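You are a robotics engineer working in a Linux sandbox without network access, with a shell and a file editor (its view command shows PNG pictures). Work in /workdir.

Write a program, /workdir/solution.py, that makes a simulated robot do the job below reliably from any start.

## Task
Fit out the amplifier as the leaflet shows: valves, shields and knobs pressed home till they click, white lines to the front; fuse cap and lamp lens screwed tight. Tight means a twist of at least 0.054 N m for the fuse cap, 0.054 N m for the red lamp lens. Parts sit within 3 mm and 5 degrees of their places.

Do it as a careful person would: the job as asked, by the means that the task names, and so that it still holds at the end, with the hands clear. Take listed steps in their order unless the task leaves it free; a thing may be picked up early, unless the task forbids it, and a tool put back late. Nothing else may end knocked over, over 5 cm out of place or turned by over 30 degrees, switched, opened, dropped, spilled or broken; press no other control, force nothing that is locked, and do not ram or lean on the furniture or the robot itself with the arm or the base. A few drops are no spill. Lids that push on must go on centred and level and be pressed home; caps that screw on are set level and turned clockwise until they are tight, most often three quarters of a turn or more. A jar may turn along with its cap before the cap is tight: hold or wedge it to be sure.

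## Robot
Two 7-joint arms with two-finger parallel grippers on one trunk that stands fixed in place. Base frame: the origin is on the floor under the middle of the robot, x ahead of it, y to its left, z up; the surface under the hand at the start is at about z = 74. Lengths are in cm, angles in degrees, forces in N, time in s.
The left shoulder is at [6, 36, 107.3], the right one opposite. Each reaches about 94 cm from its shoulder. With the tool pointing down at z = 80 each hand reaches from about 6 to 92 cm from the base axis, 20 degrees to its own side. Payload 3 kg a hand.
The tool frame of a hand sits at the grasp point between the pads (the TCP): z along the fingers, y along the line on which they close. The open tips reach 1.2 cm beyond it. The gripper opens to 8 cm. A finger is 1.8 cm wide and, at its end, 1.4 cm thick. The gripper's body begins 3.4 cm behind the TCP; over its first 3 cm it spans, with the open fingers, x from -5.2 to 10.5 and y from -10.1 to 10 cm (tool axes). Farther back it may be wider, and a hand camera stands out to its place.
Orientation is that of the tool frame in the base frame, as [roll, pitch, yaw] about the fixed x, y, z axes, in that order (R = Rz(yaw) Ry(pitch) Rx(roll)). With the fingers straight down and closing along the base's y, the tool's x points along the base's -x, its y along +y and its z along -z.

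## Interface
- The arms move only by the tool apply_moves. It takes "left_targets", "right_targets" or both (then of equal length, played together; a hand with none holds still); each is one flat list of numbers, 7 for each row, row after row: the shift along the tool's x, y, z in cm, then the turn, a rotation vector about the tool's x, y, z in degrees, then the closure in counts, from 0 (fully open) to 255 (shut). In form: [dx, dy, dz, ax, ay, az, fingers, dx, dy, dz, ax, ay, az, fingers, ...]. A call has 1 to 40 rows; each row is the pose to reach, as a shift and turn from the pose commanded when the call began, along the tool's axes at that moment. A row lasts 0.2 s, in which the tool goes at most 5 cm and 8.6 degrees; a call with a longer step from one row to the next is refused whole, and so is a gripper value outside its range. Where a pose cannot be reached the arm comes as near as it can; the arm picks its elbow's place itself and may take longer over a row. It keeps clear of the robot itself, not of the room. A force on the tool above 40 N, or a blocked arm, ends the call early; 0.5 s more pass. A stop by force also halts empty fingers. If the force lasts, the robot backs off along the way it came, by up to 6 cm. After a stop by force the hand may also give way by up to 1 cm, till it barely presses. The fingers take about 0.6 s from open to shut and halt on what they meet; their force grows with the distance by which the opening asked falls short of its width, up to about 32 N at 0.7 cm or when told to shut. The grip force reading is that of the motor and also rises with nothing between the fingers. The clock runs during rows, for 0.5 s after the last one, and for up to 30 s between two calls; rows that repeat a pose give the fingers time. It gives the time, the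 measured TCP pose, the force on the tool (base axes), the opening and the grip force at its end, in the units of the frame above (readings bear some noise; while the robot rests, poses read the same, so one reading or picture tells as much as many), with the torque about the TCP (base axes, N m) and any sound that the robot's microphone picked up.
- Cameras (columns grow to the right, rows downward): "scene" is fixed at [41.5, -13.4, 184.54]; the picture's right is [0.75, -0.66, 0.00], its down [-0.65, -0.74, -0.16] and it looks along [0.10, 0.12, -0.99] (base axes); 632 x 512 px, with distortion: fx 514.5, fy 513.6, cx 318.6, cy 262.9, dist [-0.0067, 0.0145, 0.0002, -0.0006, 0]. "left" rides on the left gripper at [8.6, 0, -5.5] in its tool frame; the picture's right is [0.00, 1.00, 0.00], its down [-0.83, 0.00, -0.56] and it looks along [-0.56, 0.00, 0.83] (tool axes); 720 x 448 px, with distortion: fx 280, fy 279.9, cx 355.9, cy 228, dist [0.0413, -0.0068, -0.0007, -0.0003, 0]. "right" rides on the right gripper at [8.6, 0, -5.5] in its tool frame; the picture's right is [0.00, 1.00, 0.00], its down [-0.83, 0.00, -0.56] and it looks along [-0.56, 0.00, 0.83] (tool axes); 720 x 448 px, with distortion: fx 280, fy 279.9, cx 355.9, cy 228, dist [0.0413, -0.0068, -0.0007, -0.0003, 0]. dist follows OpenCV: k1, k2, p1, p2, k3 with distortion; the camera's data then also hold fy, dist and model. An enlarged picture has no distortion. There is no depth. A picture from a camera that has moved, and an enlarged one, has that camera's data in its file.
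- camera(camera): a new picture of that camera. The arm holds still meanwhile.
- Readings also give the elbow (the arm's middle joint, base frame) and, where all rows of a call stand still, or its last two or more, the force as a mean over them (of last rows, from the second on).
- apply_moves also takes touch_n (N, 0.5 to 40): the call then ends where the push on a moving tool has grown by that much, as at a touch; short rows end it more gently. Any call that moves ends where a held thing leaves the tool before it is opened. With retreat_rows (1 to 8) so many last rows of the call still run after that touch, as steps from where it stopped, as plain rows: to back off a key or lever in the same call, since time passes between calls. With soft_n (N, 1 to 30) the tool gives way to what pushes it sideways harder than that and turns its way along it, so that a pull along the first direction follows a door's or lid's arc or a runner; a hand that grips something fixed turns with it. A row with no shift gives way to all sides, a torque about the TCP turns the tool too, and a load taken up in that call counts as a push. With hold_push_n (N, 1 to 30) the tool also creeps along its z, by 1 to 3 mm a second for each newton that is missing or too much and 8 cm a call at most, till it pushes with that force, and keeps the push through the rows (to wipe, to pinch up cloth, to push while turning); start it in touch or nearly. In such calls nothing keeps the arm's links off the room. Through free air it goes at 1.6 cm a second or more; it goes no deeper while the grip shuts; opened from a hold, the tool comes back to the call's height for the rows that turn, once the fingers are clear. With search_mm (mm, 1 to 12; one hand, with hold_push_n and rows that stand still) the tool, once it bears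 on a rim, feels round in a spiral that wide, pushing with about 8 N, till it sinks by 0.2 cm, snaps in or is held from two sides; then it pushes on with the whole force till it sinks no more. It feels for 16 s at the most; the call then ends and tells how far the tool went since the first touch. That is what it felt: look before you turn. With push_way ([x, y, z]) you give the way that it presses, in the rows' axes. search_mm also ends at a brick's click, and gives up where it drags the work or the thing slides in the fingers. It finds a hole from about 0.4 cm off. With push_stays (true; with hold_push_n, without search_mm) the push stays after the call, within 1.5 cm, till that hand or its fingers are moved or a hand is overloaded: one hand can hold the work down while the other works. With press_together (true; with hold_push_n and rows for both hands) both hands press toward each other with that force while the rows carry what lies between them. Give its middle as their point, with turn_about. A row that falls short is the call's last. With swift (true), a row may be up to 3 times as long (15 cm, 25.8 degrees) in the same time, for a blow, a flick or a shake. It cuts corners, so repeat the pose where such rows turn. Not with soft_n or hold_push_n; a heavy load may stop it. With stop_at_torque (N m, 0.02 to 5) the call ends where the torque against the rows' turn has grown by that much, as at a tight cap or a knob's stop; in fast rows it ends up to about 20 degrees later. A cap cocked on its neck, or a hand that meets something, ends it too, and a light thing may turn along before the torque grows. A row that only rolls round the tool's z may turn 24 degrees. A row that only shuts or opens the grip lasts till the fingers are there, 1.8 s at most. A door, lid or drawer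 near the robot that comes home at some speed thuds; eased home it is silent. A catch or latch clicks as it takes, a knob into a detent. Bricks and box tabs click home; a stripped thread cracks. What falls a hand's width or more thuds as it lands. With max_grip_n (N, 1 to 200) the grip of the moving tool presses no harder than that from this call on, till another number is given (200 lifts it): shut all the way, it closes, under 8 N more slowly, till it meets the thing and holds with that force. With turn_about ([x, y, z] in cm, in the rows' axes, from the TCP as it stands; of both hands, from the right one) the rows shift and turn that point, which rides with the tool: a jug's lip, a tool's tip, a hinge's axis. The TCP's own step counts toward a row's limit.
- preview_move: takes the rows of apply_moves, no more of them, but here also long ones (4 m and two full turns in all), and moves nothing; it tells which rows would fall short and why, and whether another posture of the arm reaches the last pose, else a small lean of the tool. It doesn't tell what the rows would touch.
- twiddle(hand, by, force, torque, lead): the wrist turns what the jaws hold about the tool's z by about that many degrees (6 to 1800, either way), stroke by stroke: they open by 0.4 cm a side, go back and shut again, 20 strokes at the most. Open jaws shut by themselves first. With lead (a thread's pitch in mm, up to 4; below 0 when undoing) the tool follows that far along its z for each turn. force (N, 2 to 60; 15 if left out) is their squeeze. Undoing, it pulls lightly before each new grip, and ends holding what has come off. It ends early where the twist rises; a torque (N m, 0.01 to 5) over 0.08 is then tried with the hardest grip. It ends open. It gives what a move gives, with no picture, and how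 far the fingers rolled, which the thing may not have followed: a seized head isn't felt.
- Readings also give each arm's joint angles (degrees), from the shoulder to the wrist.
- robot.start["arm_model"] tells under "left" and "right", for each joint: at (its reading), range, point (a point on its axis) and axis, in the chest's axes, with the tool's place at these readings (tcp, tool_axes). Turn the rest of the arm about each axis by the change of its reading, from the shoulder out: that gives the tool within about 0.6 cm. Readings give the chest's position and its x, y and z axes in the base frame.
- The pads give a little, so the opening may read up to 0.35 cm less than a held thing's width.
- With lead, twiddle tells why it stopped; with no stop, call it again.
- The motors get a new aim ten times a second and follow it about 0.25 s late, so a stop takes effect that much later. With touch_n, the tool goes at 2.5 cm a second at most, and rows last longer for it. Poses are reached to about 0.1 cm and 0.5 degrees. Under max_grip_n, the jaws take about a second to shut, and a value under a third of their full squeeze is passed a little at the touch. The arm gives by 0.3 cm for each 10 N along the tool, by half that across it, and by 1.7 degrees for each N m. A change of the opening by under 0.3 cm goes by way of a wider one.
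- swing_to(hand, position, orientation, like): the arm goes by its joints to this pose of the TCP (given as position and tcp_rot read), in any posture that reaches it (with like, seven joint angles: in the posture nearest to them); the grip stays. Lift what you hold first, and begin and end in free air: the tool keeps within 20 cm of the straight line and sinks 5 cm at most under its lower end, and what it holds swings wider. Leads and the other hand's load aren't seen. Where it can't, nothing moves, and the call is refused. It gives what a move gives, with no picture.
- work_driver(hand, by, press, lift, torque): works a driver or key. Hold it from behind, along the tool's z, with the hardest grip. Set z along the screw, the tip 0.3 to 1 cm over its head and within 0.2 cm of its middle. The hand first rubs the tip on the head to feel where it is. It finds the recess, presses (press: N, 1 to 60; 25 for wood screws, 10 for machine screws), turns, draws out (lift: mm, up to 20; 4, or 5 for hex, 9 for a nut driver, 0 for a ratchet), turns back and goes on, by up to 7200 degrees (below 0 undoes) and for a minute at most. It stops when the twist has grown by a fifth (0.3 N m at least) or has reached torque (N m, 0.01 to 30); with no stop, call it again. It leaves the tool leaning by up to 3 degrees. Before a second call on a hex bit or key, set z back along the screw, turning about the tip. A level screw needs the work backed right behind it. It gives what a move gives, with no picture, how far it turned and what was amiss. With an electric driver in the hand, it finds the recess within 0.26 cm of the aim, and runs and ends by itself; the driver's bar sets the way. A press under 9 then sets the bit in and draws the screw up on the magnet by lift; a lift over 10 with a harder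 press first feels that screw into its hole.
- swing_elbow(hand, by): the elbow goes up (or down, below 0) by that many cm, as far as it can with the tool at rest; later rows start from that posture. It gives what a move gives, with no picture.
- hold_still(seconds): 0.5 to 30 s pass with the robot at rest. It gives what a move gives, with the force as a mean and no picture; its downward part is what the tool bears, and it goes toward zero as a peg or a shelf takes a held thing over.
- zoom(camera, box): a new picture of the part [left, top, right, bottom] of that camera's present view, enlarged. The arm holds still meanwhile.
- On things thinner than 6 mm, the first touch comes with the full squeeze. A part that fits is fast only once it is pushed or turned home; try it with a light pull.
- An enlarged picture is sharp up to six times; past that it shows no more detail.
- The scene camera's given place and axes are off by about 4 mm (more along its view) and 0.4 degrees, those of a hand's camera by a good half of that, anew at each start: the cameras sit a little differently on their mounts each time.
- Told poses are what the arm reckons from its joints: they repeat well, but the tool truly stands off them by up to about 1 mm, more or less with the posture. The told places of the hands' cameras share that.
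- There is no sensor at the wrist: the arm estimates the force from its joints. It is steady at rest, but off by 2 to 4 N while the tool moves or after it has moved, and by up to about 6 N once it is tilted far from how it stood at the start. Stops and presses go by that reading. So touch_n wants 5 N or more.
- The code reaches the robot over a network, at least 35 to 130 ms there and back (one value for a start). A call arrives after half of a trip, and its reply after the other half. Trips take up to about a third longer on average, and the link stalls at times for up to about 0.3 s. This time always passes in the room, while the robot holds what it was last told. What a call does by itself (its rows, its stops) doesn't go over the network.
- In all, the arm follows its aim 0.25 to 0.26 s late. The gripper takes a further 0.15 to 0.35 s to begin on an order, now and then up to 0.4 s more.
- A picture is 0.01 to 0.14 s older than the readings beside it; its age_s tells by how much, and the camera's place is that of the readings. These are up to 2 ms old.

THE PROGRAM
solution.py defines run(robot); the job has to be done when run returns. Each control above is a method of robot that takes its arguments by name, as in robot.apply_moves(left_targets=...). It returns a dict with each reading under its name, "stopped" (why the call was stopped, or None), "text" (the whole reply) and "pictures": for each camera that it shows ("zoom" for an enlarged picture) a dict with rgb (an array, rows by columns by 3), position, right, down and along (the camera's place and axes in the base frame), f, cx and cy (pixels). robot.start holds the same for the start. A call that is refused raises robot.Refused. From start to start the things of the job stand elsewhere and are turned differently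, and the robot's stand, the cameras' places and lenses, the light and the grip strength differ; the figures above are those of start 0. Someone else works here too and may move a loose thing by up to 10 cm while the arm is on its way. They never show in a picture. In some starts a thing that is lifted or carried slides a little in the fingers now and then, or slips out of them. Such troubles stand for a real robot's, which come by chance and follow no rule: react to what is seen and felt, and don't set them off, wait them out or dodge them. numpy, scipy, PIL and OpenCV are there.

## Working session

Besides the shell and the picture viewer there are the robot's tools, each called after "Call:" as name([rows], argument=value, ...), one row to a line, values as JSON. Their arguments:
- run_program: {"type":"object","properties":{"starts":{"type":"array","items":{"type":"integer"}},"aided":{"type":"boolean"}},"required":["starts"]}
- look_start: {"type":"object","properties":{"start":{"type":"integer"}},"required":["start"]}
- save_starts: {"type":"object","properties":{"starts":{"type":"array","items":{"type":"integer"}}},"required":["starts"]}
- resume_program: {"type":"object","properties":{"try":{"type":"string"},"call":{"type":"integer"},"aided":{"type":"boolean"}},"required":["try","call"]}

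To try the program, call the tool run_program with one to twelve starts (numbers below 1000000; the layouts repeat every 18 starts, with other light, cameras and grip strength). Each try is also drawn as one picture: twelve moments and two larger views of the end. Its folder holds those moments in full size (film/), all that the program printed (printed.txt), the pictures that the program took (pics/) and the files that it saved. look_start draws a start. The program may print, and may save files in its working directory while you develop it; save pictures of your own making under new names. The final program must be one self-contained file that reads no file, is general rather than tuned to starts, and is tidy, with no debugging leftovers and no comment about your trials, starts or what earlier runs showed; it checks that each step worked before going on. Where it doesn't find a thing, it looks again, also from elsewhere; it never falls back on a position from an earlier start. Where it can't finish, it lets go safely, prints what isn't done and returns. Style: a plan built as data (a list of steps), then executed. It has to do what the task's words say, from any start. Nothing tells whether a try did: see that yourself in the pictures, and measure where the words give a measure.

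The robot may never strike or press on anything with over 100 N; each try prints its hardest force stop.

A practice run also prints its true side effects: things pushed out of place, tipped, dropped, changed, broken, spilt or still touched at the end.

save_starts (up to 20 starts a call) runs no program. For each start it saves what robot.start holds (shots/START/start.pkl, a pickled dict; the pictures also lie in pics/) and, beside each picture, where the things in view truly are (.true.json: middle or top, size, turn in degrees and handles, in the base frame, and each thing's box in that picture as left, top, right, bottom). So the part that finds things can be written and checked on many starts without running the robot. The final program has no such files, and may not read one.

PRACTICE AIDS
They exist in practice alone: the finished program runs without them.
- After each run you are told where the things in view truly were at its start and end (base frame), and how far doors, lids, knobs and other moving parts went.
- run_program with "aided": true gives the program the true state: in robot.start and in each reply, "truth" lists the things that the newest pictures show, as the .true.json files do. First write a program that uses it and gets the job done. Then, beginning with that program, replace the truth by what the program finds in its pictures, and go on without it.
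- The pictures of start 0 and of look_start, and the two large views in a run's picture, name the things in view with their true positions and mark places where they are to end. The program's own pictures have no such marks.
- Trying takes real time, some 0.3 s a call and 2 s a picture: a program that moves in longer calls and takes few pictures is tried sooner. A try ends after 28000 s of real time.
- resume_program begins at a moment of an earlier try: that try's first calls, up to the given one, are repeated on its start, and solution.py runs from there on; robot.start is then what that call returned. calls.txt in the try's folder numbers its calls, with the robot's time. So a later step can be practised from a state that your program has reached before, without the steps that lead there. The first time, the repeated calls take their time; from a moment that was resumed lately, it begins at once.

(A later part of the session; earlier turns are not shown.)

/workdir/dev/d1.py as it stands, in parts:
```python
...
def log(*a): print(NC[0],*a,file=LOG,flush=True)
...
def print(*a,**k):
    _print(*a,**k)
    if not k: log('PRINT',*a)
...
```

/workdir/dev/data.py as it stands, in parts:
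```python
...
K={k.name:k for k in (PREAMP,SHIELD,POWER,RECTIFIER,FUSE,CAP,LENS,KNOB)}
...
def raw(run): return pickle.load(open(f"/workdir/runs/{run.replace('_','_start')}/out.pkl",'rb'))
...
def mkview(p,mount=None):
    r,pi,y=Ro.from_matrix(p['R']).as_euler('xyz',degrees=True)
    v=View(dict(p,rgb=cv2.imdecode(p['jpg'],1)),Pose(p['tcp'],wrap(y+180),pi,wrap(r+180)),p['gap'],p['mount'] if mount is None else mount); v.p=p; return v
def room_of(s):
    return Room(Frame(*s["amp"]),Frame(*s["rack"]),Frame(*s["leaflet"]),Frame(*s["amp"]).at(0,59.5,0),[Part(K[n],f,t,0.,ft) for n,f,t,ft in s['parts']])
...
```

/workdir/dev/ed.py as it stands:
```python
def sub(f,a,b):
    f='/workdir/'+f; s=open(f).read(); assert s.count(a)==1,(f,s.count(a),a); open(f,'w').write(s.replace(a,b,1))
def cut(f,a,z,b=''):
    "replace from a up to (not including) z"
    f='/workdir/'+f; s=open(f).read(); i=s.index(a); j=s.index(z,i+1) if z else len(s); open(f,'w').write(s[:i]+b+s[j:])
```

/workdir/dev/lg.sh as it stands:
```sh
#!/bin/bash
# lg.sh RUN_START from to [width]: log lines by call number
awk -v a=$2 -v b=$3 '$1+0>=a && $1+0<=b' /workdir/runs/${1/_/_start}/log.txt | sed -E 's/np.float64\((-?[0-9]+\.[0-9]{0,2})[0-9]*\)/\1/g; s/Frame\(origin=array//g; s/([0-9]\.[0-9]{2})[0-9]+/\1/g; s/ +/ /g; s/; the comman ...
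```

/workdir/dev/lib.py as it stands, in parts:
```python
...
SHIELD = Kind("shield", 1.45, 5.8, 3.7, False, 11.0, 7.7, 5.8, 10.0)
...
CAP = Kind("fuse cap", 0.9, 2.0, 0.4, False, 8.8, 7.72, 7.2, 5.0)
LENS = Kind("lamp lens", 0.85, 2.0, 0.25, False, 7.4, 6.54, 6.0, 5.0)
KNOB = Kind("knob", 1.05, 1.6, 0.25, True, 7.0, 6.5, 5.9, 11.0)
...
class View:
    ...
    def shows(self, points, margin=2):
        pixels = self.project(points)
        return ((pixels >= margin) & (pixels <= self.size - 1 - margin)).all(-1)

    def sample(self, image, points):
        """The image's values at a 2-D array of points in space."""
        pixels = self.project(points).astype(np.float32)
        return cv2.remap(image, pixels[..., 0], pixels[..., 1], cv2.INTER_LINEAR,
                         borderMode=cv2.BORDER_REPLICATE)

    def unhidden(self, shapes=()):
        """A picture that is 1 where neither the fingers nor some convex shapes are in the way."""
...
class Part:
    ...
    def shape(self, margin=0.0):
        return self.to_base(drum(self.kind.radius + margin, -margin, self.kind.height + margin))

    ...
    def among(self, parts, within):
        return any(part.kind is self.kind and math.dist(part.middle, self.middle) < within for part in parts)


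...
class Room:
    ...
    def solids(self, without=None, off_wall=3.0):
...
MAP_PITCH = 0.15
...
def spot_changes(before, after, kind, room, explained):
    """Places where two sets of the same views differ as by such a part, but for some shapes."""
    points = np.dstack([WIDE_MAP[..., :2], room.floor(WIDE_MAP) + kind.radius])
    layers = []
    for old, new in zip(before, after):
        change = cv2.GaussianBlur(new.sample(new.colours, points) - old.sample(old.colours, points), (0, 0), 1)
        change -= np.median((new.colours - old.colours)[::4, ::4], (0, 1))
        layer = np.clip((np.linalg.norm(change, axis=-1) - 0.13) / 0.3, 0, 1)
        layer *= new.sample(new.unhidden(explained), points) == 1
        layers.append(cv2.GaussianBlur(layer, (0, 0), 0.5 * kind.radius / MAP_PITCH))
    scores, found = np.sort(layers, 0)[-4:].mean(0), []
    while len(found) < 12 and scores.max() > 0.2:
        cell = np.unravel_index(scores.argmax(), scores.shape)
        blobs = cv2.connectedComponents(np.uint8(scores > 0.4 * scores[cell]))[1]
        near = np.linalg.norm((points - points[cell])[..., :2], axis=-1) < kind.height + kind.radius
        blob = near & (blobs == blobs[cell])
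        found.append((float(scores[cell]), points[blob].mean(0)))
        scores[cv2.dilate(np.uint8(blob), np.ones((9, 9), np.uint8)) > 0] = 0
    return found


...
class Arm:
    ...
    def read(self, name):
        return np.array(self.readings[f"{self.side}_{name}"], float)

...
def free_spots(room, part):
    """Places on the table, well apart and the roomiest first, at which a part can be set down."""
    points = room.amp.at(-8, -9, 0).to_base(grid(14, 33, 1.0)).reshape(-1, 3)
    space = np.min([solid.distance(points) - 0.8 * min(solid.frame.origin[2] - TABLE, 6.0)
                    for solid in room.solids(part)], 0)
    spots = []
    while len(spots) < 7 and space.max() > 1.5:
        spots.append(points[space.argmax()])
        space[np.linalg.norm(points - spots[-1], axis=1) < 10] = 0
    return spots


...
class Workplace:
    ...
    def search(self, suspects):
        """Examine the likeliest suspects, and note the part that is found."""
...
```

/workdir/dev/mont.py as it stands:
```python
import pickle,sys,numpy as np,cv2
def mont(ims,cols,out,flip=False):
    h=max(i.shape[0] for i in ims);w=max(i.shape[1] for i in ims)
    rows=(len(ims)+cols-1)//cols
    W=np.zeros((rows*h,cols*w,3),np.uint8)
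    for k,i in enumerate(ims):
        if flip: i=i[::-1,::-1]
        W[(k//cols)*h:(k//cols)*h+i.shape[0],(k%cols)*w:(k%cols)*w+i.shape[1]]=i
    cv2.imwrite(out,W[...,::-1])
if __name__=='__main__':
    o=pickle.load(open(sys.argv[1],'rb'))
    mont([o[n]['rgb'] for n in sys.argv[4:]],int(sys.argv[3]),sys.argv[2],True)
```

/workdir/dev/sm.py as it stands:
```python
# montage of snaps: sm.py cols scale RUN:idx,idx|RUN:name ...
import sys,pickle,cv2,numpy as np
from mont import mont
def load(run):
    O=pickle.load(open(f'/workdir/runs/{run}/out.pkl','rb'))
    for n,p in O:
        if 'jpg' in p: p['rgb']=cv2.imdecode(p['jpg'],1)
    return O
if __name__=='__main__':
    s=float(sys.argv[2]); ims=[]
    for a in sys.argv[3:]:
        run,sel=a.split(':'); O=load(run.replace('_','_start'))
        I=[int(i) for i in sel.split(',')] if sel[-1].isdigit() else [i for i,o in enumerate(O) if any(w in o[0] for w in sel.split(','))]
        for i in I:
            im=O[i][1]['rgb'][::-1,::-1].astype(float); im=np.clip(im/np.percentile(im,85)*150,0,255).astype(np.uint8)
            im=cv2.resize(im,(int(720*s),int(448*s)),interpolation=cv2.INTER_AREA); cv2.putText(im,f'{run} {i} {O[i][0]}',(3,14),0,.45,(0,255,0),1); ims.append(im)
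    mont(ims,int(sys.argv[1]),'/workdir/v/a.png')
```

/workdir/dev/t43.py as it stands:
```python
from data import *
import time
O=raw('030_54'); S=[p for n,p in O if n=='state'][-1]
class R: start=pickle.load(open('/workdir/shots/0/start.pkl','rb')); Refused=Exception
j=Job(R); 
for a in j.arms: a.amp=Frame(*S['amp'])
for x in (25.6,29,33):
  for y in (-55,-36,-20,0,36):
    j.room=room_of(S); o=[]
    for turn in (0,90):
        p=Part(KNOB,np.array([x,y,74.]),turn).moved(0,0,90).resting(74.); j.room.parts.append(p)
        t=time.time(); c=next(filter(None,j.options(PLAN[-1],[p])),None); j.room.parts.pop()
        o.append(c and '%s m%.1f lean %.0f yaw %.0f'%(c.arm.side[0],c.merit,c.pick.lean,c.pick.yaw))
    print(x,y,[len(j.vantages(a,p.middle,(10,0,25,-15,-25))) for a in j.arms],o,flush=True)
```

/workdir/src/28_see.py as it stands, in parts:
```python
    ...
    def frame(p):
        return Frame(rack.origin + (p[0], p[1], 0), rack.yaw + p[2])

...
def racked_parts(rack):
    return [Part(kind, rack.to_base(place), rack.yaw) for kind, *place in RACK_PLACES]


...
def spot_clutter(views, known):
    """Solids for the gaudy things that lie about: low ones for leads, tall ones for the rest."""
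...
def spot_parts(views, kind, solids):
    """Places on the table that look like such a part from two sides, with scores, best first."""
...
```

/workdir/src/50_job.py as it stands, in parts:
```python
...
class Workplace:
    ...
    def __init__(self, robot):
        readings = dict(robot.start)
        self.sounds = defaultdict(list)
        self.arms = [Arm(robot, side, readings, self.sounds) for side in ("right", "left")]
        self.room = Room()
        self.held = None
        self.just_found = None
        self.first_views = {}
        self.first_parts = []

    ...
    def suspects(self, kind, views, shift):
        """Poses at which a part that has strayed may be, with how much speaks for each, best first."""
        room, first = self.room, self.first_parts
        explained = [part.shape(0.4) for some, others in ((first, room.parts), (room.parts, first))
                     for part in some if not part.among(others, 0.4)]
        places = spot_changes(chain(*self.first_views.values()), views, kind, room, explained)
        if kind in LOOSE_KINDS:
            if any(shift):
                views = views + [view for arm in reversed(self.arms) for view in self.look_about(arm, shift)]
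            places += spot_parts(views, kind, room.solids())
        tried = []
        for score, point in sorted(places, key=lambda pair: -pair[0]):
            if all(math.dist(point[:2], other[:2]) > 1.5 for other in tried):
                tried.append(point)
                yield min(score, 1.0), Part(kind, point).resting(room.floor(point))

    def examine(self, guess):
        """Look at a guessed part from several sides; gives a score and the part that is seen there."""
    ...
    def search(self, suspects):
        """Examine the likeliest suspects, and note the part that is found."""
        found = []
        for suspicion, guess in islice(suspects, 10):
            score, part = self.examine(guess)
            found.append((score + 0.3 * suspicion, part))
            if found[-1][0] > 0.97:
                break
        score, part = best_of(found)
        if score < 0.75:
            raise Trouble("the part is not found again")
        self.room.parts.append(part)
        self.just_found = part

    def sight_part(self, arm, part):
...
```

```bash
cd /workdir/dev && export OMP_NUM_THREADS=1 OPENBLAS_NUM_THREADS=1 && python3 - <<'E'
from ed import *
sub('src/40_grasp.py','len(spots) < 7 and','len(spots) < 11 and')
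sub('src/29_stray.py','''    layers = []
''','''    layers, sights = [], 0
''')
sub('src/29_stray.py','''        layer = np.clip((np.linalg.norm(change, axis=-1) - 0.13) / 0.3, 0, 1)
        layer *= new.sample(new.unhidden(explained), points) == 1
        layers.append(cv2.GaussianBlur(layer, (0, 0), 0.5 * kind.radius / MAP_PITCH))
    scores, found = np.sort(layers, 0)[-4:].mean(0), []
''','''        in_sight = new.sample(new.unhidden(explained), points) == 1
        layer = np.clip((np.linalg.norm(change, axis=-1) - 0.13) / 0.3, 0, 1) * in_sight
        layers.append(cv2.GaussianBlur(layer, (0, 0), 0.5 * kind.radius / MAP_PITCH))
        sights += new.shows(points)
    scores, found = np.sort(layers, 0)[-4:].sum(0) / np.clip(sights, 1.3, 4), []
''')
E
cp lib.py lib_old.py; cd .. && ./build.sh dev/d1.py && cd dev && cat > t45.py <<'E'
# rank of the truly found place among the changes, for every recorded look_again
import sys,re
from data import *
import lib_old
for run in sys.argv[1:]:
    O=raw(run); L=open('/workdir/runs/%s/log.txt'%run.replace('_','_start')).read().split('\n')
    s0=[i for i,(n,p) in enumerate(O) if n=='state'][0]; first=room_of(O[s0][1]).parts
    kind=None
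    for k,l in enumerate(L):
        m=re.search(r'FETCH (.*) (left|right) m\S+ (\[.*?\])',l)
        if m: kind=K[m.group(1)]; foot=np.array(m.group(3)[1:-1].split(),float)
        m=re.search(r'AGAIN (\d+)',l)
        if not m: continue
        e=int(m.group(1)); S=O[e-13][1]; after=[mkview(O[i][1]) for i in range(e-12,e)]
        before=[mkview(min((O[i][1] for i in range(s0)[::-1] if O[i][1]['side']==v.p['side']),key=lambda p:np.linalg.norm(p['tcp']-v.p['tcp'])+10*np.abs(p['R']-v.p['R']).sum()),v.p['mount']) for v in after]
        R=room_of(S)
        for p,t in zip(R.parts,S['tilts']): p.tilt=t
        R.parts=[p for p in R.parts if not(p.kind is kind and np.linalg.norm(p.foot-foot)<1)]
        ex=[]
        for l2 in L[k+1:]:
            if 'FETCH' in l2 or 'AGAIN' in l2: break
            m2=re.search(r'EXAMINE.*=> (\S+) .*?(\[.*?\])',l2)
            if m2: ex.append((float(m2.group(1)),np.array(m2.group(2)[1:-1].split(),float)))
        if not ex: continue
        sc,tp=max(ex,key=lambda e:e[0])
        if sc<.6: tp=np.array([25.6,-35.9,75])
        if np.linalg.norm((tp-foot)[:2])<1: continue
        expl=[p.shape(.4) for a,b in ((first,R.parts),(R.parts,first)) for p in a if not p.among(b,.4)]
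        o=[]
        for f in (lib_old.spot_changes,spot_changes):
            F=f(before,after,kind,R,expl); r=[i for i,(s,p) in enumerate(F) if np.linalg.norm((p-tp)[:2])<2.5]
            o.append('%s %s'%(r[:1] and (r[0],round(F[r[0]][0],2)),[(round(s,2),*p[:2].round().astype(int).tolist()) for i,(s,p) in enumerate(F) if i not in r][:2]))
        print(run,e,kind.name[:6],tp[:2].round(),*o,flush=True)
E
(timeout 550 python3 t45.py 030_54 030_49 030_50 030_51 030_55 029_902 029_913 029_45 > /tmp/a.txt 2>&1 &) ; timeout 550 python3 t45.py 029_904 029_907 029_910 029_915 029_905 030_48; sleep 5; cat /tmp/a.txt
```

```text
029_904 37 shield [66. -5.] (0, 0.89) [(0.49, 75, -24)] (0, 0.89) [(0.49, 75, -24)]
029_904 63 shield [ 68. -24.] (0, 0.57) [(0.57, 66, -38), (0.49, 75, -24)] (0, 0.57) [(0.57, 66, -38), (0.49, 75, -24)]
029_904 89 knob [ 66. -12.] (0, 0.89) [(0.65, 66, -39), (0.62, 75, -24)] (0, 0.89) [(0.65, 66, -39), (0.62, 75, -24)]
029_904 123 knob [ 67. -29.] (0, 0.88) [(0.6, 75, -24), (0.49, 74, -39)] (0, 0.88) [(0.6, 75, -24), (0.49, 74, -39)]
029_907 37 fuse [58.  1.] (0, 0.98) [(0.38, 59, 4), (0.35, 74, -34)] (0, 0.98) [(0.38, 59, 4), (0.35, 74, -34)]
029_907 66 fuse c [ 62. -34.] (0, 1.0) [(0.27, 71, -38), (0.2, 83, -30)] (0, 1.0) [(0.33, 104, -42), (0.32, 103, -38)]
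029_907 108 lamp l [ 62. -37.] (0, 0.97) [(0.25, 84, -30)] (0, 0.97) [(0.25, 84, -30)]
029_907 131 lamp l [ 61. -36.] (0, 0.92) [(0.3, 59, -34), (0.21, 84, -30)] (0, 0.92) [(0.3, 59, -34), (0.21, 84, -30)]
029_910 37 preamp [67. 20.] (0, 0.92) [(0.29, 64, 26), (0.28, 81, -37)] (0, 0.92) [(0.29, 64, 26), (0.28, 81, -37)]
029_910 110 rectif [54. 31.] (0, 1.0) [] (0, 1.0) []
029_910 138 shield [ 51. -51.] (0, 0.45) [(0.43, 71, -7), (0.37, 75, -26)] (0, 0.9) [(0.43, 71, -7), (0.37, 75, -26)]
029_910 164 fuse c [ 67. -35.] (0, 0.99) [(0.59, 71, -7), (0.57, 75, -26)] (0, 0.99) [(0.78, 51, -48), (0.59, 71, -7)]
029_915 63 preamp [64.  5.] (0, 0.96) [(0.46, 66, 12), (0.3, 65, 1)] (0, 0.96) [(0.46, 66, 12), (0.3, 65, 1)]
029_915 159 power  [56. 21.] (0, 0.99) [(0.39, 64, 31), (0.26, 51, 25)] (0, 0.99) [(0.39, 64, 31), (0.26, 51, 25)]
029_915 191 preamp [56. 19.] [] [(0.72, 66, -11), (0.7, 44, 8)] [] [(0.72, 66, -11), (0.7, 44, 8)]
029_915 209 preamp [56. 19.] [] [(0.69, 44, 8), (0.68, 66, -11)] [] [(0.69, 44, 8), (0.68, 66, -11)]
029_915 227 preamp [56. 19.] [] [(0.73, 66, -11), (0.71, 44, 8)] [] [(0.73, 66, -11), (0.71, 44, 8)]
029_915 245 preamp [56. 19.] [] [(0.73, 66, -11), (0.72, 44, 8)] [] [(0.73, 66, -11), (0.72, 44, 8)]
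029_915 263 preamp [56. 19.] [] [(0.72, 66, -11), (0.7, 44, 8)] [] [(0.72, 66, -11), (0.7, 44, 8)]
029_905 38 power  [62.  9.] (0, 0.99) [] (0, 0.99) []
029_905 74 power  [33. 17.] (0, 0.91) [(0.5, 66, 5)] (0, 1.16) [(0.5, 66, 5)]
029_905 98 power  [69.  1.] (0, 0.99) [(0.26, 72, -2), (0.23, 65, -2)] (0, 0.99) [(0.26, 72, -2), (0.23, 65, -2)]
029_905 135 power  [69.  1.] (0, 0.98) [(0.29, 71, -3), (0.25, 64, -2)] (0, 0.98) [(0.29, 71, -3), (0.25, 64, -2)]
029_905 158 power  [69.  1.] (0, 0.98) [(0.29, 71, -3), (0.27, 64, -2)] (0, 0.98) [(0.29, 71, -3), (0.27, 64, -2)]
029_905 181 power  [69.  1.] (0, 0.98) [(0.28, 72, -2), (0.25, 64, -2)] (0, 0.98) [(0.28, 72, -2), (0.25, 64, -2)]
029_905 204 power  [69.  1.] (0, 0.98) [(0.29, 71, -3), (0.25, 64, -2)] (0, 0.98) [(0.29, 71, -3), (0.25, 64, -2)]
030_48 66 lamp l [ 75. -17.] (0, 0.97) [(0.77, 89, -23), (0.75, 65, 3)] (0, 0.97) [(0.77, 89, -23), (0.75, 65, 3)]
030_54 37 preamp [59. 24.] (0, 0.94) [] (0, 0.94) []
030_54 149 knob [ 26. -36.] [] [(0.73, 65, -1), (0.66, 65, -7)] (6, 0.44) [(0.73, 65, -1), (0.66, 65, -7)]
030_54 212 knob [ 26. -36.] [] [(0.72, 65, -1), (0.66, 65, -7)] (6, 0.44) [(0.72, 65, -1), (0.66, 65, -7)]
030_49 65 fuse c [ 47. -12.] (0, 0.98) [(0.8, 79, -34), (0.7, 66, -12)] (0, 0.98) [(0.8, 79, -34), (0.7, 66, -12)]
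030_49 97 knob [ 59. -38.] [] [(0.75, 79, -34), (0.67, 65, -12)] [] [(0.75, 79, -34), (0.67, 65, -12)]
030_50 67 knob [ 51. -36.] (0, 0.8) [(0.67, 65, -1), (0.66, 67, -33)] (0, 0.8) [(0.67, 65, -1), (0.66, 67, -33)]
030_51 67 lamp l [ 53. -27.] (0, 0.96) [(0.78, 66, -6), (0.74, 66, -12)] (0, 0.96) [(0.78, 66, -6), (0.74, 66, -12)]
030_55 63 fuse c [ 57. -35.] (0, 0.97) [(0.72, 65, -7), (0.7, 66, -1)] (0, 0.97) [(0.72, 65, -7), (0.7, 66, -1)]
029_902 38 preamp [68. 28.] (0, 0.35) [] (0, 0.35) []
029_902 87 preamp [57. 15.] (0, 0.6) [(0.23, 54, 15), (0.21, 69, 31)] (0, 0.6) [(0.23, 54, 15), (0.21, 69, 31)]
029_913 38 power  [63. 40.] (0, 0.97) [(0.26, 67, 28)] (0, 0.97) [(0.26, 67, 28)]
029_913 65 fuse [ 54. -12.] (5, 0.55) [(0.93, 67, 27), (0.87, 66, -6)] (5, 0.55) [(0.93, 67, 27), (0.87, 66, -6)]
029_913 118 shield [ 62. -32.] (0, 0.9) [(0.58, 65, -5), (0.51, 74, 30)] (0, 0.9) [(0.58, 65, -5), (0.51, 74, 30)]
029_913 145 knob [ 58. -18.] (0, 0.86) [(0.69, 66, -5), (0.64, 79, -34)] (0, 0.86) [(0.69, 66, -5), (0.64, 79, -34)]
029_45 38 preamp [63. 29.] (0, 0.96) [(0.27, 62, 26)] (0, 0.96) [(0.27, 62, 26), (0.21, 65, -64)]
029_45 65 fuse [58. 38.] (0, 0.67) [(0.36, 62, 27), (0.31, 25, -2)] (0, 0.67) [(0.36, 62, 27), (0.32, 25, -1)]
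029_45 90 knob [49. -4.] (0, 0.87) [(0.2, 46, -24)] (0, 0.87) [(0.2, 46, -24)]
029_45 114 knob [42. -7.] (0, 0.82) [] (0, 0.82) []
029_45 152 lamp l [46. -1.] (0, 0.96) [(0.37, 48, -1), (0.22, 59, 4)] (0, 0.96) [(0.37, 48, -1), (0.22, 59, 4)]
```

```bash
cd /workdir/dev && export OMP_NUM_THREADS=1 OPENBLAS_NUM_THREADS=1 && python3 - <<'E'
from ed import *
sub('src/50_job.py','''        self.just_found = None
        self.first_views''','''        self.just_found = None
        self.examined = []      # the places that have been looked at for a part that is still missing
        self.first_views''')
sub('src/50_job.py','''        tried = []
        for score, point in sorted(places, key=lambda pair: -pair[0]):
''','''        places.sort(key=lambda pair: 0.3 * sum(math.dist(pair[1], point) < 2 for point in self.examined) - pair[0])
        tried = []
        for score, point in places:
''')
sub('src/50_job.py','''            score, part = self.examine(guess)
''','''            self.examined.append(guess.middle)
            score, part = self.examine(guess)
''')
sub('src/50_job.py','''        self.just_found = part
''','''        self.just_found, self.examined = part, []
''')
E
cd .. && ./build.sh dev/d1.py && cd dev && timeout 200 python3 t43.py | tail -6; cd ..; cat > dev/allmock.sh <<'E'
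#!/bin/bash
export OMP_NUM_THREADS=1 OPENBLAS_NUM_THREADS=1
for n in "$@"; do FAST=1 timeout 300 python3 /workdir/dev/mock.py $n 2>&1 | tail -3 | tr '\n' ' '; echo; done
E
chmod +x dev/allmock.sh; head -30 dev/mock.py | cut -c1-200
```

```text
29 36 [0, 6] [None, 'l m1.6 lean -31 yaw 19']
33 -55 [29, 0] ['r m2.0 lean -3 yaw -0', 'r m1.6 lean 30 yaw 90']
33 -36 [17, 0] ['r m1.8 lean 20 yaw 180', 'r m0.9 lean -50 yaw -90']
33 -20 [26, 0] ['r m1.9 lean -8 yaw 0', 'r m1.9 lean -12 yaw 90']
33 0 [62, 62] ['r m2.1 lean -0 yaw 180', 'r m1.2 lean -0 yaw 90']
33 36 [0, 12] ['l m1.8 lean 20 yaw -180', 'l m1.2 lean -45 yaw -89']
# kinematic smoke test of solution.py: mock.py LAYOUT [drop probability] [seed]
import sys,os,pickle,numpy as np,types
os.environ.setdefault('OMP_NUM_THREADS','1')
from scipy.spatial.transform import Rotation as Ro
n=int(sys.argv[1]); PD=float((sys.argv+[0])[2]); rng=np.random.default_rng(int(sys.argv[-1]) if len(sys.argv)>3 else n); os.makedirs(f'/tmp/mock{n}',exist_ok=True); os.chdir(f'/tmp/mock{n}')
sys.path[:0]=['/workdir','/workdir/dev']
import solution as S, world
r0=world.mkroom(n); K={k.name:k for k in vars(S).values() if isinstance(k,S.Kind)}
parts=[S.Part(K[p.kind.name],p.foot,p.turn) for p in r0.parts]; F=lambda f:S.Frame(np.array(f.origin),f.yaw)
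TR=S.Room(F(r0.amp),F(r0.rack),F(r0.leaflet),F(r0.wall),parts)
def setpose(p,foot,A):
    z=A[:,2]; p.foot=foot; p.tilt=np.degrees(np.arccos(np.clip(z[2],-1,1))); p.turn=S.bearing(A[:,1])-90 if min(p.tilt,180-p.tilt)<2 else S.bearing(-z)
def fall(p):
    for _ in range(300):
        tilt=rng.choice([0,90,90,180]) if p.kind in S.LOOSE_KINDS else 90
        q=p.moved(np.r_[rng.normal(size=2)*4,0],rng.uniform(0,360),tilt-p.tilt); q=q.resting(TR.floor(q.middle))
        pts=q.to_base(np.linspace([0,0,.3],[0,0,q.kind.height-.3],8))
        if min(s.distance(pts).min() for s in TR.solids(p))>(q.kind.radius-.02 if q.lying else .28) and (q.lying or min(s.distance(q.middle+[0,0,.5]) for s in TR.solids(p))>q.kind.radius): p.take_pose
    print('   [mock drop',p.kind.name,TR.amp.from_base(p.middle).round(1),round(p.turn),p.tilt,']')
class Bot:
    class Refused(Exception): pass
    def __init__(s):
        s.start=pickle.load(open(f"/workdir/shots/{os.environ.get('START',n)}/start.pkl",'rb')); s.r=dict(s.start); s.held={}; s.r['text']=''; s.shut={}
        s.start['truth']=[{'name':'valve shield','centre':next(p for p in parts if p.kind is S.SHIELD).foot}]
        s.P={h:np.array(s.r[h+'_position']) for h in('left','right')}; s.R={h:Ro.from_euler('xyz',s.r[h+'_tcp_rot'],degrees=True) for h in s.P}
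    def apply_moves(s,left_targets=None,right_targets=None,**k):
        h='left' if left_targets else 'right'; T=np.reshape(left_targets or right_targets,(-1,7)); assert len(T)<=40; s.r['text']=''; s.r['stopped']=None
        D=np.vstack([np.zeros(7),T]); assert np.linalg.norm(np.diff(D[:,:3],axis=0),axis=1).max()<=5
        Q=Ro.from_rotvec(D[:,3:6],degrees=True); assert np.degrees((Q[:-1].inv()*Q[1:]).magnitude()).max()<=8.6
        s.r[h+'_joint angles']=LK[h].follow(s.r[h+'_joint angles'],[types.SimpleNamespace(point=s.P[h]+s.R[h].apply(t[:3]),axes=(s.R[h]*q).as_matrix()) for t,q in zip(T,Q[1:])]); watch(h,s.r[h+'_joint
```

```bash
cd /workdir; (timeout 560 dev/allmock.sh 0 1 2 3 4 5 6 7 8 > /tmp/m1.txt &); timeout 560 dev/allmock.sh 9 10 11 12 13 14 15 16 17 > /tmp/m2.txt; sleep 10; cat /tmp/m1.txt /tmp/m2.txt
```

```text
All parts are fitted. 0 clock 1582 {'swings': 6, 'wall': 15.0, 'over': {}} MB 236 
All parts are fitted. 1 clock 1368 {'swings': 4, 'wall': 16.0, 'over': {}} MB 227 
All parts are fitted. 2 clock 1575 {'swings': 6, 'wall': 20.9, 'over': {}} MB 231 
All parts are fitted. 3 clock 1292 {'swings': 5, 'wall': 21.6, 'over': {}} MB 227 
All parts are fitted. 4 clock 1509 {'swings': 7, 'wall': 15.4, 'over': {}} MB 224 
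All parts are fitted. 5 clock 1333 {'swings': 8, 'wall': 20.8, 'over': {}} MB 231 
All parts are fitted. 6 clock 1540 {'swings': 7, 'wall': 15.4, 'over': {}} MB 237 
All parts are fitted. 7 clock 1307 {'swings': 4, 'wall': 14.4, 'over': {}} MB 227 
All parts are fitted. 9 clock 1353 {'swings': 4, 'wall': 24.1, 'over': {}} MB 230 
All parts are fitted. 10 clock 1503 {'swings': 3, 'wall': 19.5, 'over': {}} MB 227 
All parts are fitted. 11 clock 1404 {'swings': 6, 'wall': 16.1, 'over': {}} MB 237 
All parts are fitted. 12 clock 1484 {'swings': 6, 'wall': 28.1, 'over': {}} MB 231 
All parts are fitted. 13 clock 1425 {'swings': 6, 'wall': 15.4, 'over': {}} MB 227 
All parts are fitted. 14 clock 1498 {'swings': 4, 'wall': 17.7, 'over': {}} MB 227 
All parts are fitted. 15 clock 1341 {'swings': 5, 'wall': 15.4, 'over': {}} MB 227 
All parts are fitted. 16 clock 1517 {'swings': 4, 'wall': 14.1, 'over': {}} MB 227 
All parts are fitted. 17 clock 1307 {'swings': 5, 'wall': 15.4, 'over': {}} MB 227 
```

```bash
cd /workdir; timeout 250 dev/allmock.sh 8; for s in 48 49 50 51 52 53 54 55 56 57; do echo -n "$s: "; f=runs/030_start$s/log.txt; for k in FETCH REPLAN "torque grew" TUG pop "push False" "SWING" RAISE; do echo -n "$k=$(grep -c "$k" $f) "; done; grep ELBOW $f | tail -1 | tr '\n' ' '; grep MEM $f; done; grep -h -B3 -A1 "RAISE" runs/030_start48/log.txt runs/030_start49/log.txt | cut -c1-170; grep -h "SWING" runs/030_*/log.txt | awk '$NF>0.5' | cut -c1-170
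```

```text
All parts are fitted. 8 clock 1572 {'swings': 8, 'wall': 24.0, 'over': {'r7': 11}} MB 231 
48: FETCH=18 REPLAN=0 torque grew=4 TUG=0 pop=2 push False=5 SWING=6 RAISE=1 426   ELBOW 46.49 1265 MEM 359 CPU 89
49: FETCH=25 REPLAN=1 torque grew=4 TUG=0 pop=6 push False=10 SWING=15 RAISE=2 1133   ELBOW 38.69 1570 MEM 363 CPU 153
50: FETCH=21 REPLAN=1 torque grew=4 TUG=0 pop=0 push False=5 SWING=9 RAISE=1 230   ELBOW 44.09 1285 MEM 363 CPU 107
51: FETCH=20 REPLAN=0 torque grew=4 TUG=0 pop=5 push False=5 SWING=9 RAISE=1 522   ELBOW 38.59 1309 MEM 359 CPU 100
52: FETCH=19 REPLAN=0 torque grew=3 TUG=1 pop=9 push False=5 SWING=6 RAISE=0 217   ELBOW 44.0 1453 MEM 305 CPU 91
53: FETCH=18 REPLAN=0 torque grew=4 TUG=0 pop=3 push False=4 SWING=5 RAISE=0 216   ELBOW 39.88 1160 MEM 303 CPU 80
54: FETCH=25 REPLAN=1 torque grew=4 TUG=0 pop=6 push False=10 SWING=35 RAISE=8 373   ELBOW 43.0 2001 MEM 406 CPU 281
55: FETCH=20 REPLAN=0 torque grew=4 TUG=0 pop=11 push False=7 SWING=8 RAISE=1 222   ELBOW 43.81 1397 MEM 361 CPU 106
56: FETCH=21 REPLAN=1 torque grew=4 TUG=0 pop=3 push False=6 SWING=5 RAISE=0 999   ELBOW 44.6 1286 MEM 294 CPU 112
57: FETCH=17 REPLAN=0 torque grew=4 TUG=0 pop=8 push False=3 SWING=3 RAISE=0 221   ELBOW 41.81 1226 MEM 302 CPU 74
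694    ! ['stopped in row 3 (right hand): the torque grew by the amount asked; the commanded pose is now the measured one']
695    ! ['stopped in row 4 (right hand): the torque grew by the amount asked; the commanded pose is now the measured one']
698 FETCH lamp lens right m1.3 [ 68.9 -11.9  74. ] turn 0 yaw 75>5 lean 30 roll 0 open 2.6 tilt 0>0 -> [59.12 -0.47 80.03] t=1068
712   RAISE the fingers did not close on it
712 PRINT Trouble with the lamp lens: the fingers did not close on it.
--
583   push False 0.43[0 3 4] 0.29[1 3 4] -0.02[1 3 4] end -0.02
584   ease [0.06 0.03 0.07] [3. 4. 4.] [3. 5. 4.]
599 FETCH fuse cap right m2.1 [ 44.75 -18.2   74.  ] turn 0 yaw -30>45 lean 15 roll 0 open 2.7 tilt 0>0 -> [ 59.25 -20.24  81.23] t=858
603   RAISE it is not where it was seen
603 PRINT Trouble with the fuse cap: it is not where it was seen.
--
1081   ease [0.19 0.04 0.53] [ 2. -1. 11.] [1. 0. 5.]
1087   TURN -2.2500000000000053 True []
1087 FETCH knob right m2.1 [ 64.4 -60.2  74. ] turn 111 yaw -69>180 lean 0 roll 0 open 3.0 tilt 0>0 -> [59.05  3.26 79.93] t=1722
1091   RAISE it is not where it was seen
1091 PRINT Trouble with the knob: it is not where it was seen.
1203   SWING l [ 33.  40. -28.  96.  11.  48.  84.] [ 10.   6.  -3. 119.   0.  55.  59.] 9s strain 0.6
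1206   SWING r [  52.   35.  -20.  108.   17.   41. -168.] [ 63.  -0. -35. 127.   0.  53. -98.] 6s strain 1.0
235   SWING r [-4. 42.  8. 93. -6. 55.  6.] [ -6.   2.  10. 124.  -0.  54.   4.] 5s strain 0.8
1657   SWING r [  8.  23.  21. 113. -20.  38.  42.] [ -1.   0.  24. 126.  -0.  54.  23.] 4s strain 0.9
1924   SWING r [  3.  31.  29.  90. -26.  74. -40.] [-10.   2.  30. 125.  -1.  54. -30.] 5s strain 0.7
```

```bash
cd /workdir; export OMP_NUM_THREADS=1 OPENBLAS_NUM_THREADS=1; dev/lg.sh 030_55 930 1400 130 | grep -v -E "joints|SWING|snap" | sed -E "s/! \['heard: pop'\]/POP/; s/push True.*end/end/; s/FETCH knob //; s/roll.*->//" | tr '\n' '|' | sed 's/|\([0-9]* right\)/\n\1/g; s/|\([0-9]* left\)/\n\1/g'; echo; cd dev; python3 - <<'E'
from data import *
O=raw('030_49'); print([(i,n) for i,(n,p) in enumerate(O) if n.startswith('pre knob')])
E
python3 sm.py 3 0.6 030_49:1,83,2
```

```text
951 ! ['stopped in row 2 (right hand): the torque grew by the amount asked']|952 ! ['stopped in row 2 (right hand): the torque grew by the amount asked']
955 right m2.0 [ 50.75 -29. 74. ] turn -19 yaw -59>-40 lean 0  [59.05 13.01 79.88] t=1523|971 gap 1.93 43.9 [ 21. 26. -9. 143. 20. 12. 56.]|998 end -0.02|999 ease [ 0.1 -0.07 0.51] [ 0. -4. 9.] [ 0. -2. 4.]|1005 TURN -2.50 True []
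1005 right m2.0 [ 59.9 -29.3 74. ] turn -4 yaw 156>160 lean 0  [59.06 8.31 79.88] t=1592|1019 gap 1.99 43.6 [ -1. 34. 7. 126. -11. 21. -144.]|1048 end 0.02|1049 ease [-0.1 0.05 0.57] [-6. -4. 12.] [ 0. -1. 2.]|1056 TURN 1.24 True []
1056 right m1.0 [ 69.8 -39.65 74. ] turn -170 yaw 35>205 lean -30  [59.07 3.61 79.88] t=1665|1070 gap 1.99 43.9 [ 11. 58. -14. 77. -3. 73. -30.]|1103 push True 0.58[4 2 1] 0.55[6 3 2] 0.34[7 3 2] 0.18[6 2 3] 0.08[6 2 4] 0.08[6 2 5] -0.01[6 2 8]* -0.01[5 1 10] -0.01[4 -0 12] |1104 ease [0.06 0.03 0.53] [ 3. -1. 12.] [ 2. -1. 5.]|1111 TURN -1.25 True []
1111 right m2.2 [ 58.55 -25.4 74. ] turn -16 yaw -61>0 lean 0  [ 44. -35.94 74. ] t=1743|1124 gap 1.92 44.1 [ 30. 34. -16. 126. 25. 22. 53.]|1133 push False 0.10[-1 -0 6] end 0.10
1135 right m1.8 [ 44. -35.94 74. ] turn 45 yaw 60>15 lean 5  [59.08 -1.09 79.88] t=1780|1142 gap 1.98 44.0 [ 0. 21. 7. 154. 47. 2. -98.]|1166 end 0.02|1167 ease [0.01 0. 0.41] [-4. -2. 9.] [-1. -0. 4.]|1168 POP|1173 TURN 1.74 False []|1179 POP|1187 end 0.04|1188 ease [0.01 0. 0.39] [-1. -2. 8.] [-0. -1. 4.]|1189 POP|1196 TURN 0.49 False []|1208 POP|1216 end 0.02|1217 ease [-0.02 -0.01 0.37] [-1. -1. 8.] [-1. -0. 3.]|1225 TURN 0.74 True []
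1225 right m2.1 [ 60.2 -21.2 74. ] turn 0 yaw 70>100 lean 15  [ 44. -35.94 74. ] t=1914|1239 gap 1.99 44.4 [ -1. 36. 16. 126. 20. 12. -80.]|1249 push False 0.02[-2 0 8] end 0.02
1251 right m1.8 [ 44. -35.94 74. ] turn 30 yaw 15>-15 lean 5  [59.09 -5.79 79.88] t=1953|1258 gap 1.98 43.7 [ -7. 22. 3. 158. -13. -4. -10.]|1290 end -0.04|1291 ease [-0.03 0. 0.5 ] [-6. -0. 11.] [-4. 1. 4.]|1292 POP|1299 TURN -2.00 False []|1311 POP|1320 end 0.00|1321 ease [ 0.08 -0.01 0.5 ] [-3. -1. 9.] [-3. 1. 2.]|1322 POP|1328 TURN 0.49 False []|1333 POP|1342 end 0.00|1343 ease [-0.05 0.03 0.5 ] [-6. -1. 9.] [-1. 1. 1.]|1344 POP|1350 TURN 0.99 False []|1364 end -0.03|1365 POP|1365 ease [ 0.02 -0.01 0.47] [-1. -2. 7.] [ 1. -0. 0.]|1372 TURN -1.50 False []|1379 POP|1388 end -0.04|1389 ease [0.01 0.01 0.46] [-1. -2. 9.] [1. 1. 2.]|1396 TURN 0.49 True []|1397 PRINT All parts are fitted.|1397 MEM 361 CPU 106|
[(80, 'pre knob 1036'), (83, 'pre knob 1091'), (127, 'pre knob 1221'), (130, 'pre knob 1269'), (131, 'pre knob 1272'), (132, 'pre knob 1298'), (135, 'pre knob 1343'), (136, 'pre knob 1362'), (140, 'pre knob 1433'), (141, 'pre knob 1459')]
```

View /workdir/v/a.png

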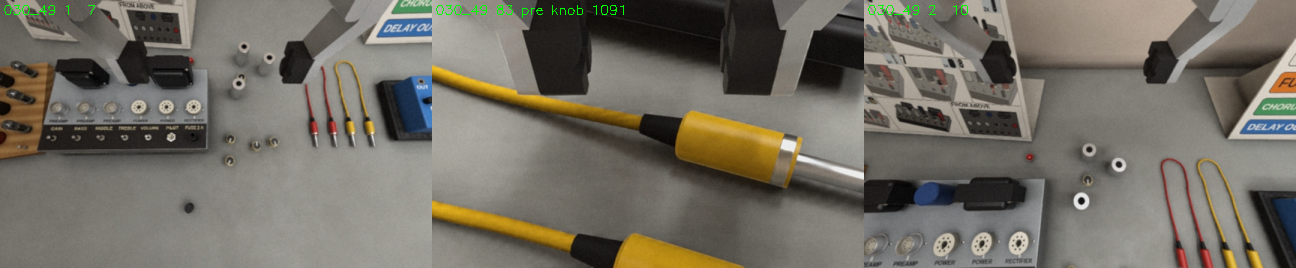

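```bash
cd /workdir; export OMP_NUM_THREADS=1 OPENBLAS_NUM_THREADS=1; sed -n '/^def spot_clutter/,/^def spot_parts/p' src/28_see.py; sed -n '/^def mosaic/,/^def /p' src/28_see.py src/20_view.py; cd dev; cat > t46.py <<'E'
import sys,re
from data import *
ims=[]
for run in sys.argv[1:]:
    O=raw(run); s0=[i for i,(n,p) in enumerate(O) if n=='state'][0]; S=O[s0][1]; R=room_of(S); R.parts=racked_parts(R.rack)
    l0=max(i for i in range(s0) if O[i][1]['side']=='left' and O[i-1][1]['side']=='right'); r0=max([0]+[i for i in range(1,s0) if O[i][1]['side']=='right' and O[i-1][1]['side']=='left'])
    V=[mkview(O[i][1],S['mounts'][O[i][1]['side']]) for i in [*range(r0,r0+5),*range(l0,l0+5)]]
    R.clutter=spot_clutter(V,R.solids())
    print(run,[(*c.frame.origin.round().astype(int).tolist(),round(c.half_x),round(c.half_y)) for c in R.clutter])
    print('   ',*['%s %s'%(k.name[-4:],[(round(s,2),*p[:2].round().astype(int).tolist()) for s,p in spot_parts(V,k,R.solids())[n-1:n+1]]) for k,n in ((KNOB,5),(SHIELD,3),(CAP,1),(LENS,1))],flush=True)
E
(python3 t46.py 030_48 030_49 030_50 030_51 030_52 030_53 030_54 030_55 030_56 > /tmp/a.txt &) ; python3 t46.py 030_57 027_40 027_41 027_42 027_43 027_44 027_46 027_47; sleep 8; cat /tmp/a.txt
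```

```text
def spot_clutter(views, known):
    """Solids for the gaudy things that lie about: low ones for leads, tall ones for the rest."""
    points = TABLE_MAP + 0.4 * UP
    gaudy = np.hypot(mosaic(views, "red", points), mosaic(views, "yellow", points)) > 0.17
    for solid in known:
        gaudy &= solid.distance(TABLE_MAP) > 2.5
    count, labels = cv2.connectedComponents(cv2.dilate(gaudy.astype(np.uint8), np.ones((5, 5), np.uint8)))
    solids = []
    for blob in (np.uint8(labels == label) for label in range(1, count)):
        middle, size, yaw = cv2.minAreaRect(np.argwhere(blob))
        half = np.array(size) * MAP_PITCH / 2
        if half.max() > 4.0:
            bulky = cv2.erode(blob, np.ones((24, 24), np.uint8)).any()
            top = TABLE_MAP[0, 0] + (*np.multiply(middle, MAP_PITCH), 8.0 if bulky else 1.5)
            half += 2.5 if bulky else np.where(half == half.max(), 3.0, -0.3)
            solids.append(Solid(Frame(top, yaw), *half, 0))
    return solids


def ring_means(image, inner, outer, sectors):
    """About each point of a map, the means over the sectors of a ring, sorted."""
    points = grid(outer, outer, MAP_PITCH)
    radius = np.linalg.norm(points, axis=-1)
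    sector = (np.arctan2(points[..., 1], points[..., 0]) / (2 * np.pi) % 1 * sectors).astype(int)
    kernels = [(radius >= inner) & (radius <= outer) & (sector == k) for k in range(sectors)]
    return np.sort([cv2.filter2D(image, -1, kernel / kernel.sum()) for kernel in kernels], 0)


def likeness(view, kind, points):
    """How much each point of the table looks as if such a part stood on it; 1 is plainly so."""
    points = points + UP * {CAP: 1.3, LENS: 1.5}.get(kind, kind.height)
    shade, red, yellow = (view.sample(image, points) for image in (view.shade, view.red, view.yellow))
    if kind is KNOB:
        signs = [(ring_means(yellow, 0.85, 1.15, 4)[1] - ring_means(yellow, 0, 0.6, 1)[0]) / 0.025,
                 (ring_means(shade, 0.9, 1.2, 4)[:2].mean(0) - ring_means(shade, 0.2, 0.75, 4)[1]) / 0.4]
    elif kind is SHIELD:
        signs = [(ring_means(shade, 0.85, 1.25, 6)[0] - ring_means(shade, 0, 0.45, 1)[0]) / 1.0,
                 (0.07 - ring_means(yellow + red, 0, 1.2, 1)[0]) / 0.03]
    elif kind is CAP:
        signs = [(ring_means(shade, 1.4, 1.9, 6)[1] - ring_means(shade, 0.3, 0.75, 6)[-1]) / 0.6,
                 (0.06 - ring_means(np.abs(yellow + red), 0, 1.2, 1)[0]) / 0.03]
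    else:
        signs = [(ring_means(red, 0, 0.55, 4)[0] - 1.5 * ring_means(red, 1.1, 1.6, 8)[-1]) / 0.3]
    seen = cv2.erode(view.sample(view.unhidden(), points), np.ones((13, 13), np.uint8)) == 1
    return np.clip(np.min(signs, 0), 0, 1.3) * seen


def spot_parts(views, kind, solids):
def mosaic(views, image_name, points):
    """What most of the views show at a 2-D array of points."""
    layers = np.ma.array([view.sample(getattr(view, image_name), points) for view in views],
                         mask=[view.sample(view.unhidden(), points) < 1 for view in views])
    return np.ma.median(layers, 0).filled(np.ma.median(layers))


def turned_map(image, frame, half_x, half_y):
030_57 [(76, -49, 76, 13, 3), (72, -60, 82, 9, 4), (78, -41, 76, 3, 11)]
    knob [(0.96, 55, -16), (0.41, 67, -24)] ield [(1.3, 85, -33), (0.43, 65, -24)]  cap [(1.18, 66, -24), (0.61, 70, -14)] lens [(1.25, 80, -21)]
027_40 [(76, -59, 76, 13, 3), (78, -50, 76, 3, 11)]
    knob [(0.74, 53, -36)] ield [(1.04, 73, -42), (0.32, 73, -32)]  cap [(0.34, 88, 6), (0.32, 73, -40)] lens [(1.28, 54, -23)]
027_41 [(67, -60, 82, 4, 8), (73, -49, 76, 11, 3), (73, -40, 76, 3, 11)]
    knob [(1.08, 62, -18)] ield [(1.3, 80, -31), (0.35, 69, -14)]  cap [(1.02, 71, -16), (0.53, 60, -55)] lens [(1.28, 73, -32)]
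027_42 [(71, -54, 76, 13, 3), (73, -46, 76, 3, 11)]
    knob [(0.96, 73, -21)] ield [(1.29, 84, -26), (0.31, 57, -25)]  cap [(1.28, 54, -32), (0.55, 60, -60)] lens [(1.28, 80, -6)]
027_43 [(73, -54, 76, 11, 3), (73, -45, 76, 11, 3)]
    knob [(0.89, 55, -34), (0.32, 83, -31)] ield [(1.3, 81, -20)]  cap [(1.27, 83, -31), (0.54, 60, -60)] lens [(1.27, 70, -37)]
027_44 [(67, -58, 82, 7, 8), (73, -44, 76, 11, 3), (73, -36, 76, 3, 11), (89, -58, 76, 7, 2)]
    knob [(0.96, 60, -14), (0.49, 87, -53)] ield [(1.3, 89, -20)]  cap [(1.25, 88, -27), (0.86, 88, -25)] lens [(1.13, 84, -15)]
027_46 [(73, -60, 82, 9, 4), (78, -49, 76, 11, 3), (78, -40, 76, 11, 3)]
    knob [(1.06, 60, -21)] ield [(1.3, 78, -19)]  cap [(1.01, 84, -35), (0.57, 70, -14)] lens [(1.22, 80, -24)]
027_47 [(71, -54, 76, 13, 3), (73, -46, 76, 3, 11), (70, -43, 76, 8, 0)]
    knob [(0.84, 71, -21)] ield [(1.3, 90, -26), (0.36, 70, -18)]  cap [(1.27, 92, -18), (0.55, 61, -60)] lens [(1.25, 43, -30)]
030_48 [(67, -58, 82, 7, 8), (73, -44, 76, 11, 3), (73, -35, 76, 3, 11), (89, -58, 76, 7, 2)]
    knob [(1.09, 57, -25), (0.47, 87, -53)] ield [(1.3, 89, -26)]  cap [(1.14, 52, 0), (0.75, 91, -26)] lens [(1.3, 69, -12)]
030_49 [(70, -52, 76, 9, 0)]
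    knob [(0.62, 64, -60), (0.58, 64, -56)] ield [(1.3, 78, -37)]  cap [(1.17, 45, -18), (0.65, 81, -39)] lens [(1.13, 81, -18)]
030_50 [(71, -54, 76, 3, 13), (71, -46, 76, 13, 3)]
    knob [(0.9, 60, -29)] ield [(1.3, 66, -36), (0.35, 67, -24)]  cap [(1.3, 89, -21), (0.98, 89, -19)] lens [(1.09, 53, -34)]
030_51 [(71, -59, 76, 13, 3), (73, -50, 76, 3, 11)]
    knob [(0.83, 53, -39)] ield [(1.3, 86, -29)]  cap [(1.25, 78, -36), (0.39, 70, -33)] lens [(1.28, 47, -26)]
030_52 [(69, -51, 76, 7, 0), (72, -56, 76, 11, 0), (73, -47, 76, 11, 2), (70, -43, 76, 8, 0)]
    knob [(0.77, 61, -39), (0.32, 82, -36)] ield [(1.04, 75, -38)]  cap [(1.26, 82, -36), (0.48, 60, -60)] lens [(1.21, 73, -28)]
030_53 [(65, -43, 76, 1, 7), (73, -56, 76, 11, 2), (73, -45, 76, 3, 11)]
    knob [(0.84, 60, -27), (0.68, 64, -51)] ield [(1.29, 69, -39)]  cap [(1.29, 84, -33), (0.55, 60, -60)] lens [(1.19, 72, -28)]
030_54 [(71, -54, 76, 13, 3), (73, -45, 76, 3, 11)]
    knob [(0.92, 65, -22), (0.44, 64, 37)] ield [(1.3, 82, -23), (0.43, 101, -24)]  cap [(1.26, 93, -27), (0.65, 88, 22)] lens [(1.04, 78, -12)]
030_55 [(71, -54, 76, 14, 3), (73, -45, 76, 3, 11)]
    knob [(0.85, 64, -51), (0.85, 60, -21)] ield [(1.3, 87, -32)]  cap [(1.3, 65, -31), (0.61, 90, -32)] lens [(1.3, 64, -21)]
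```

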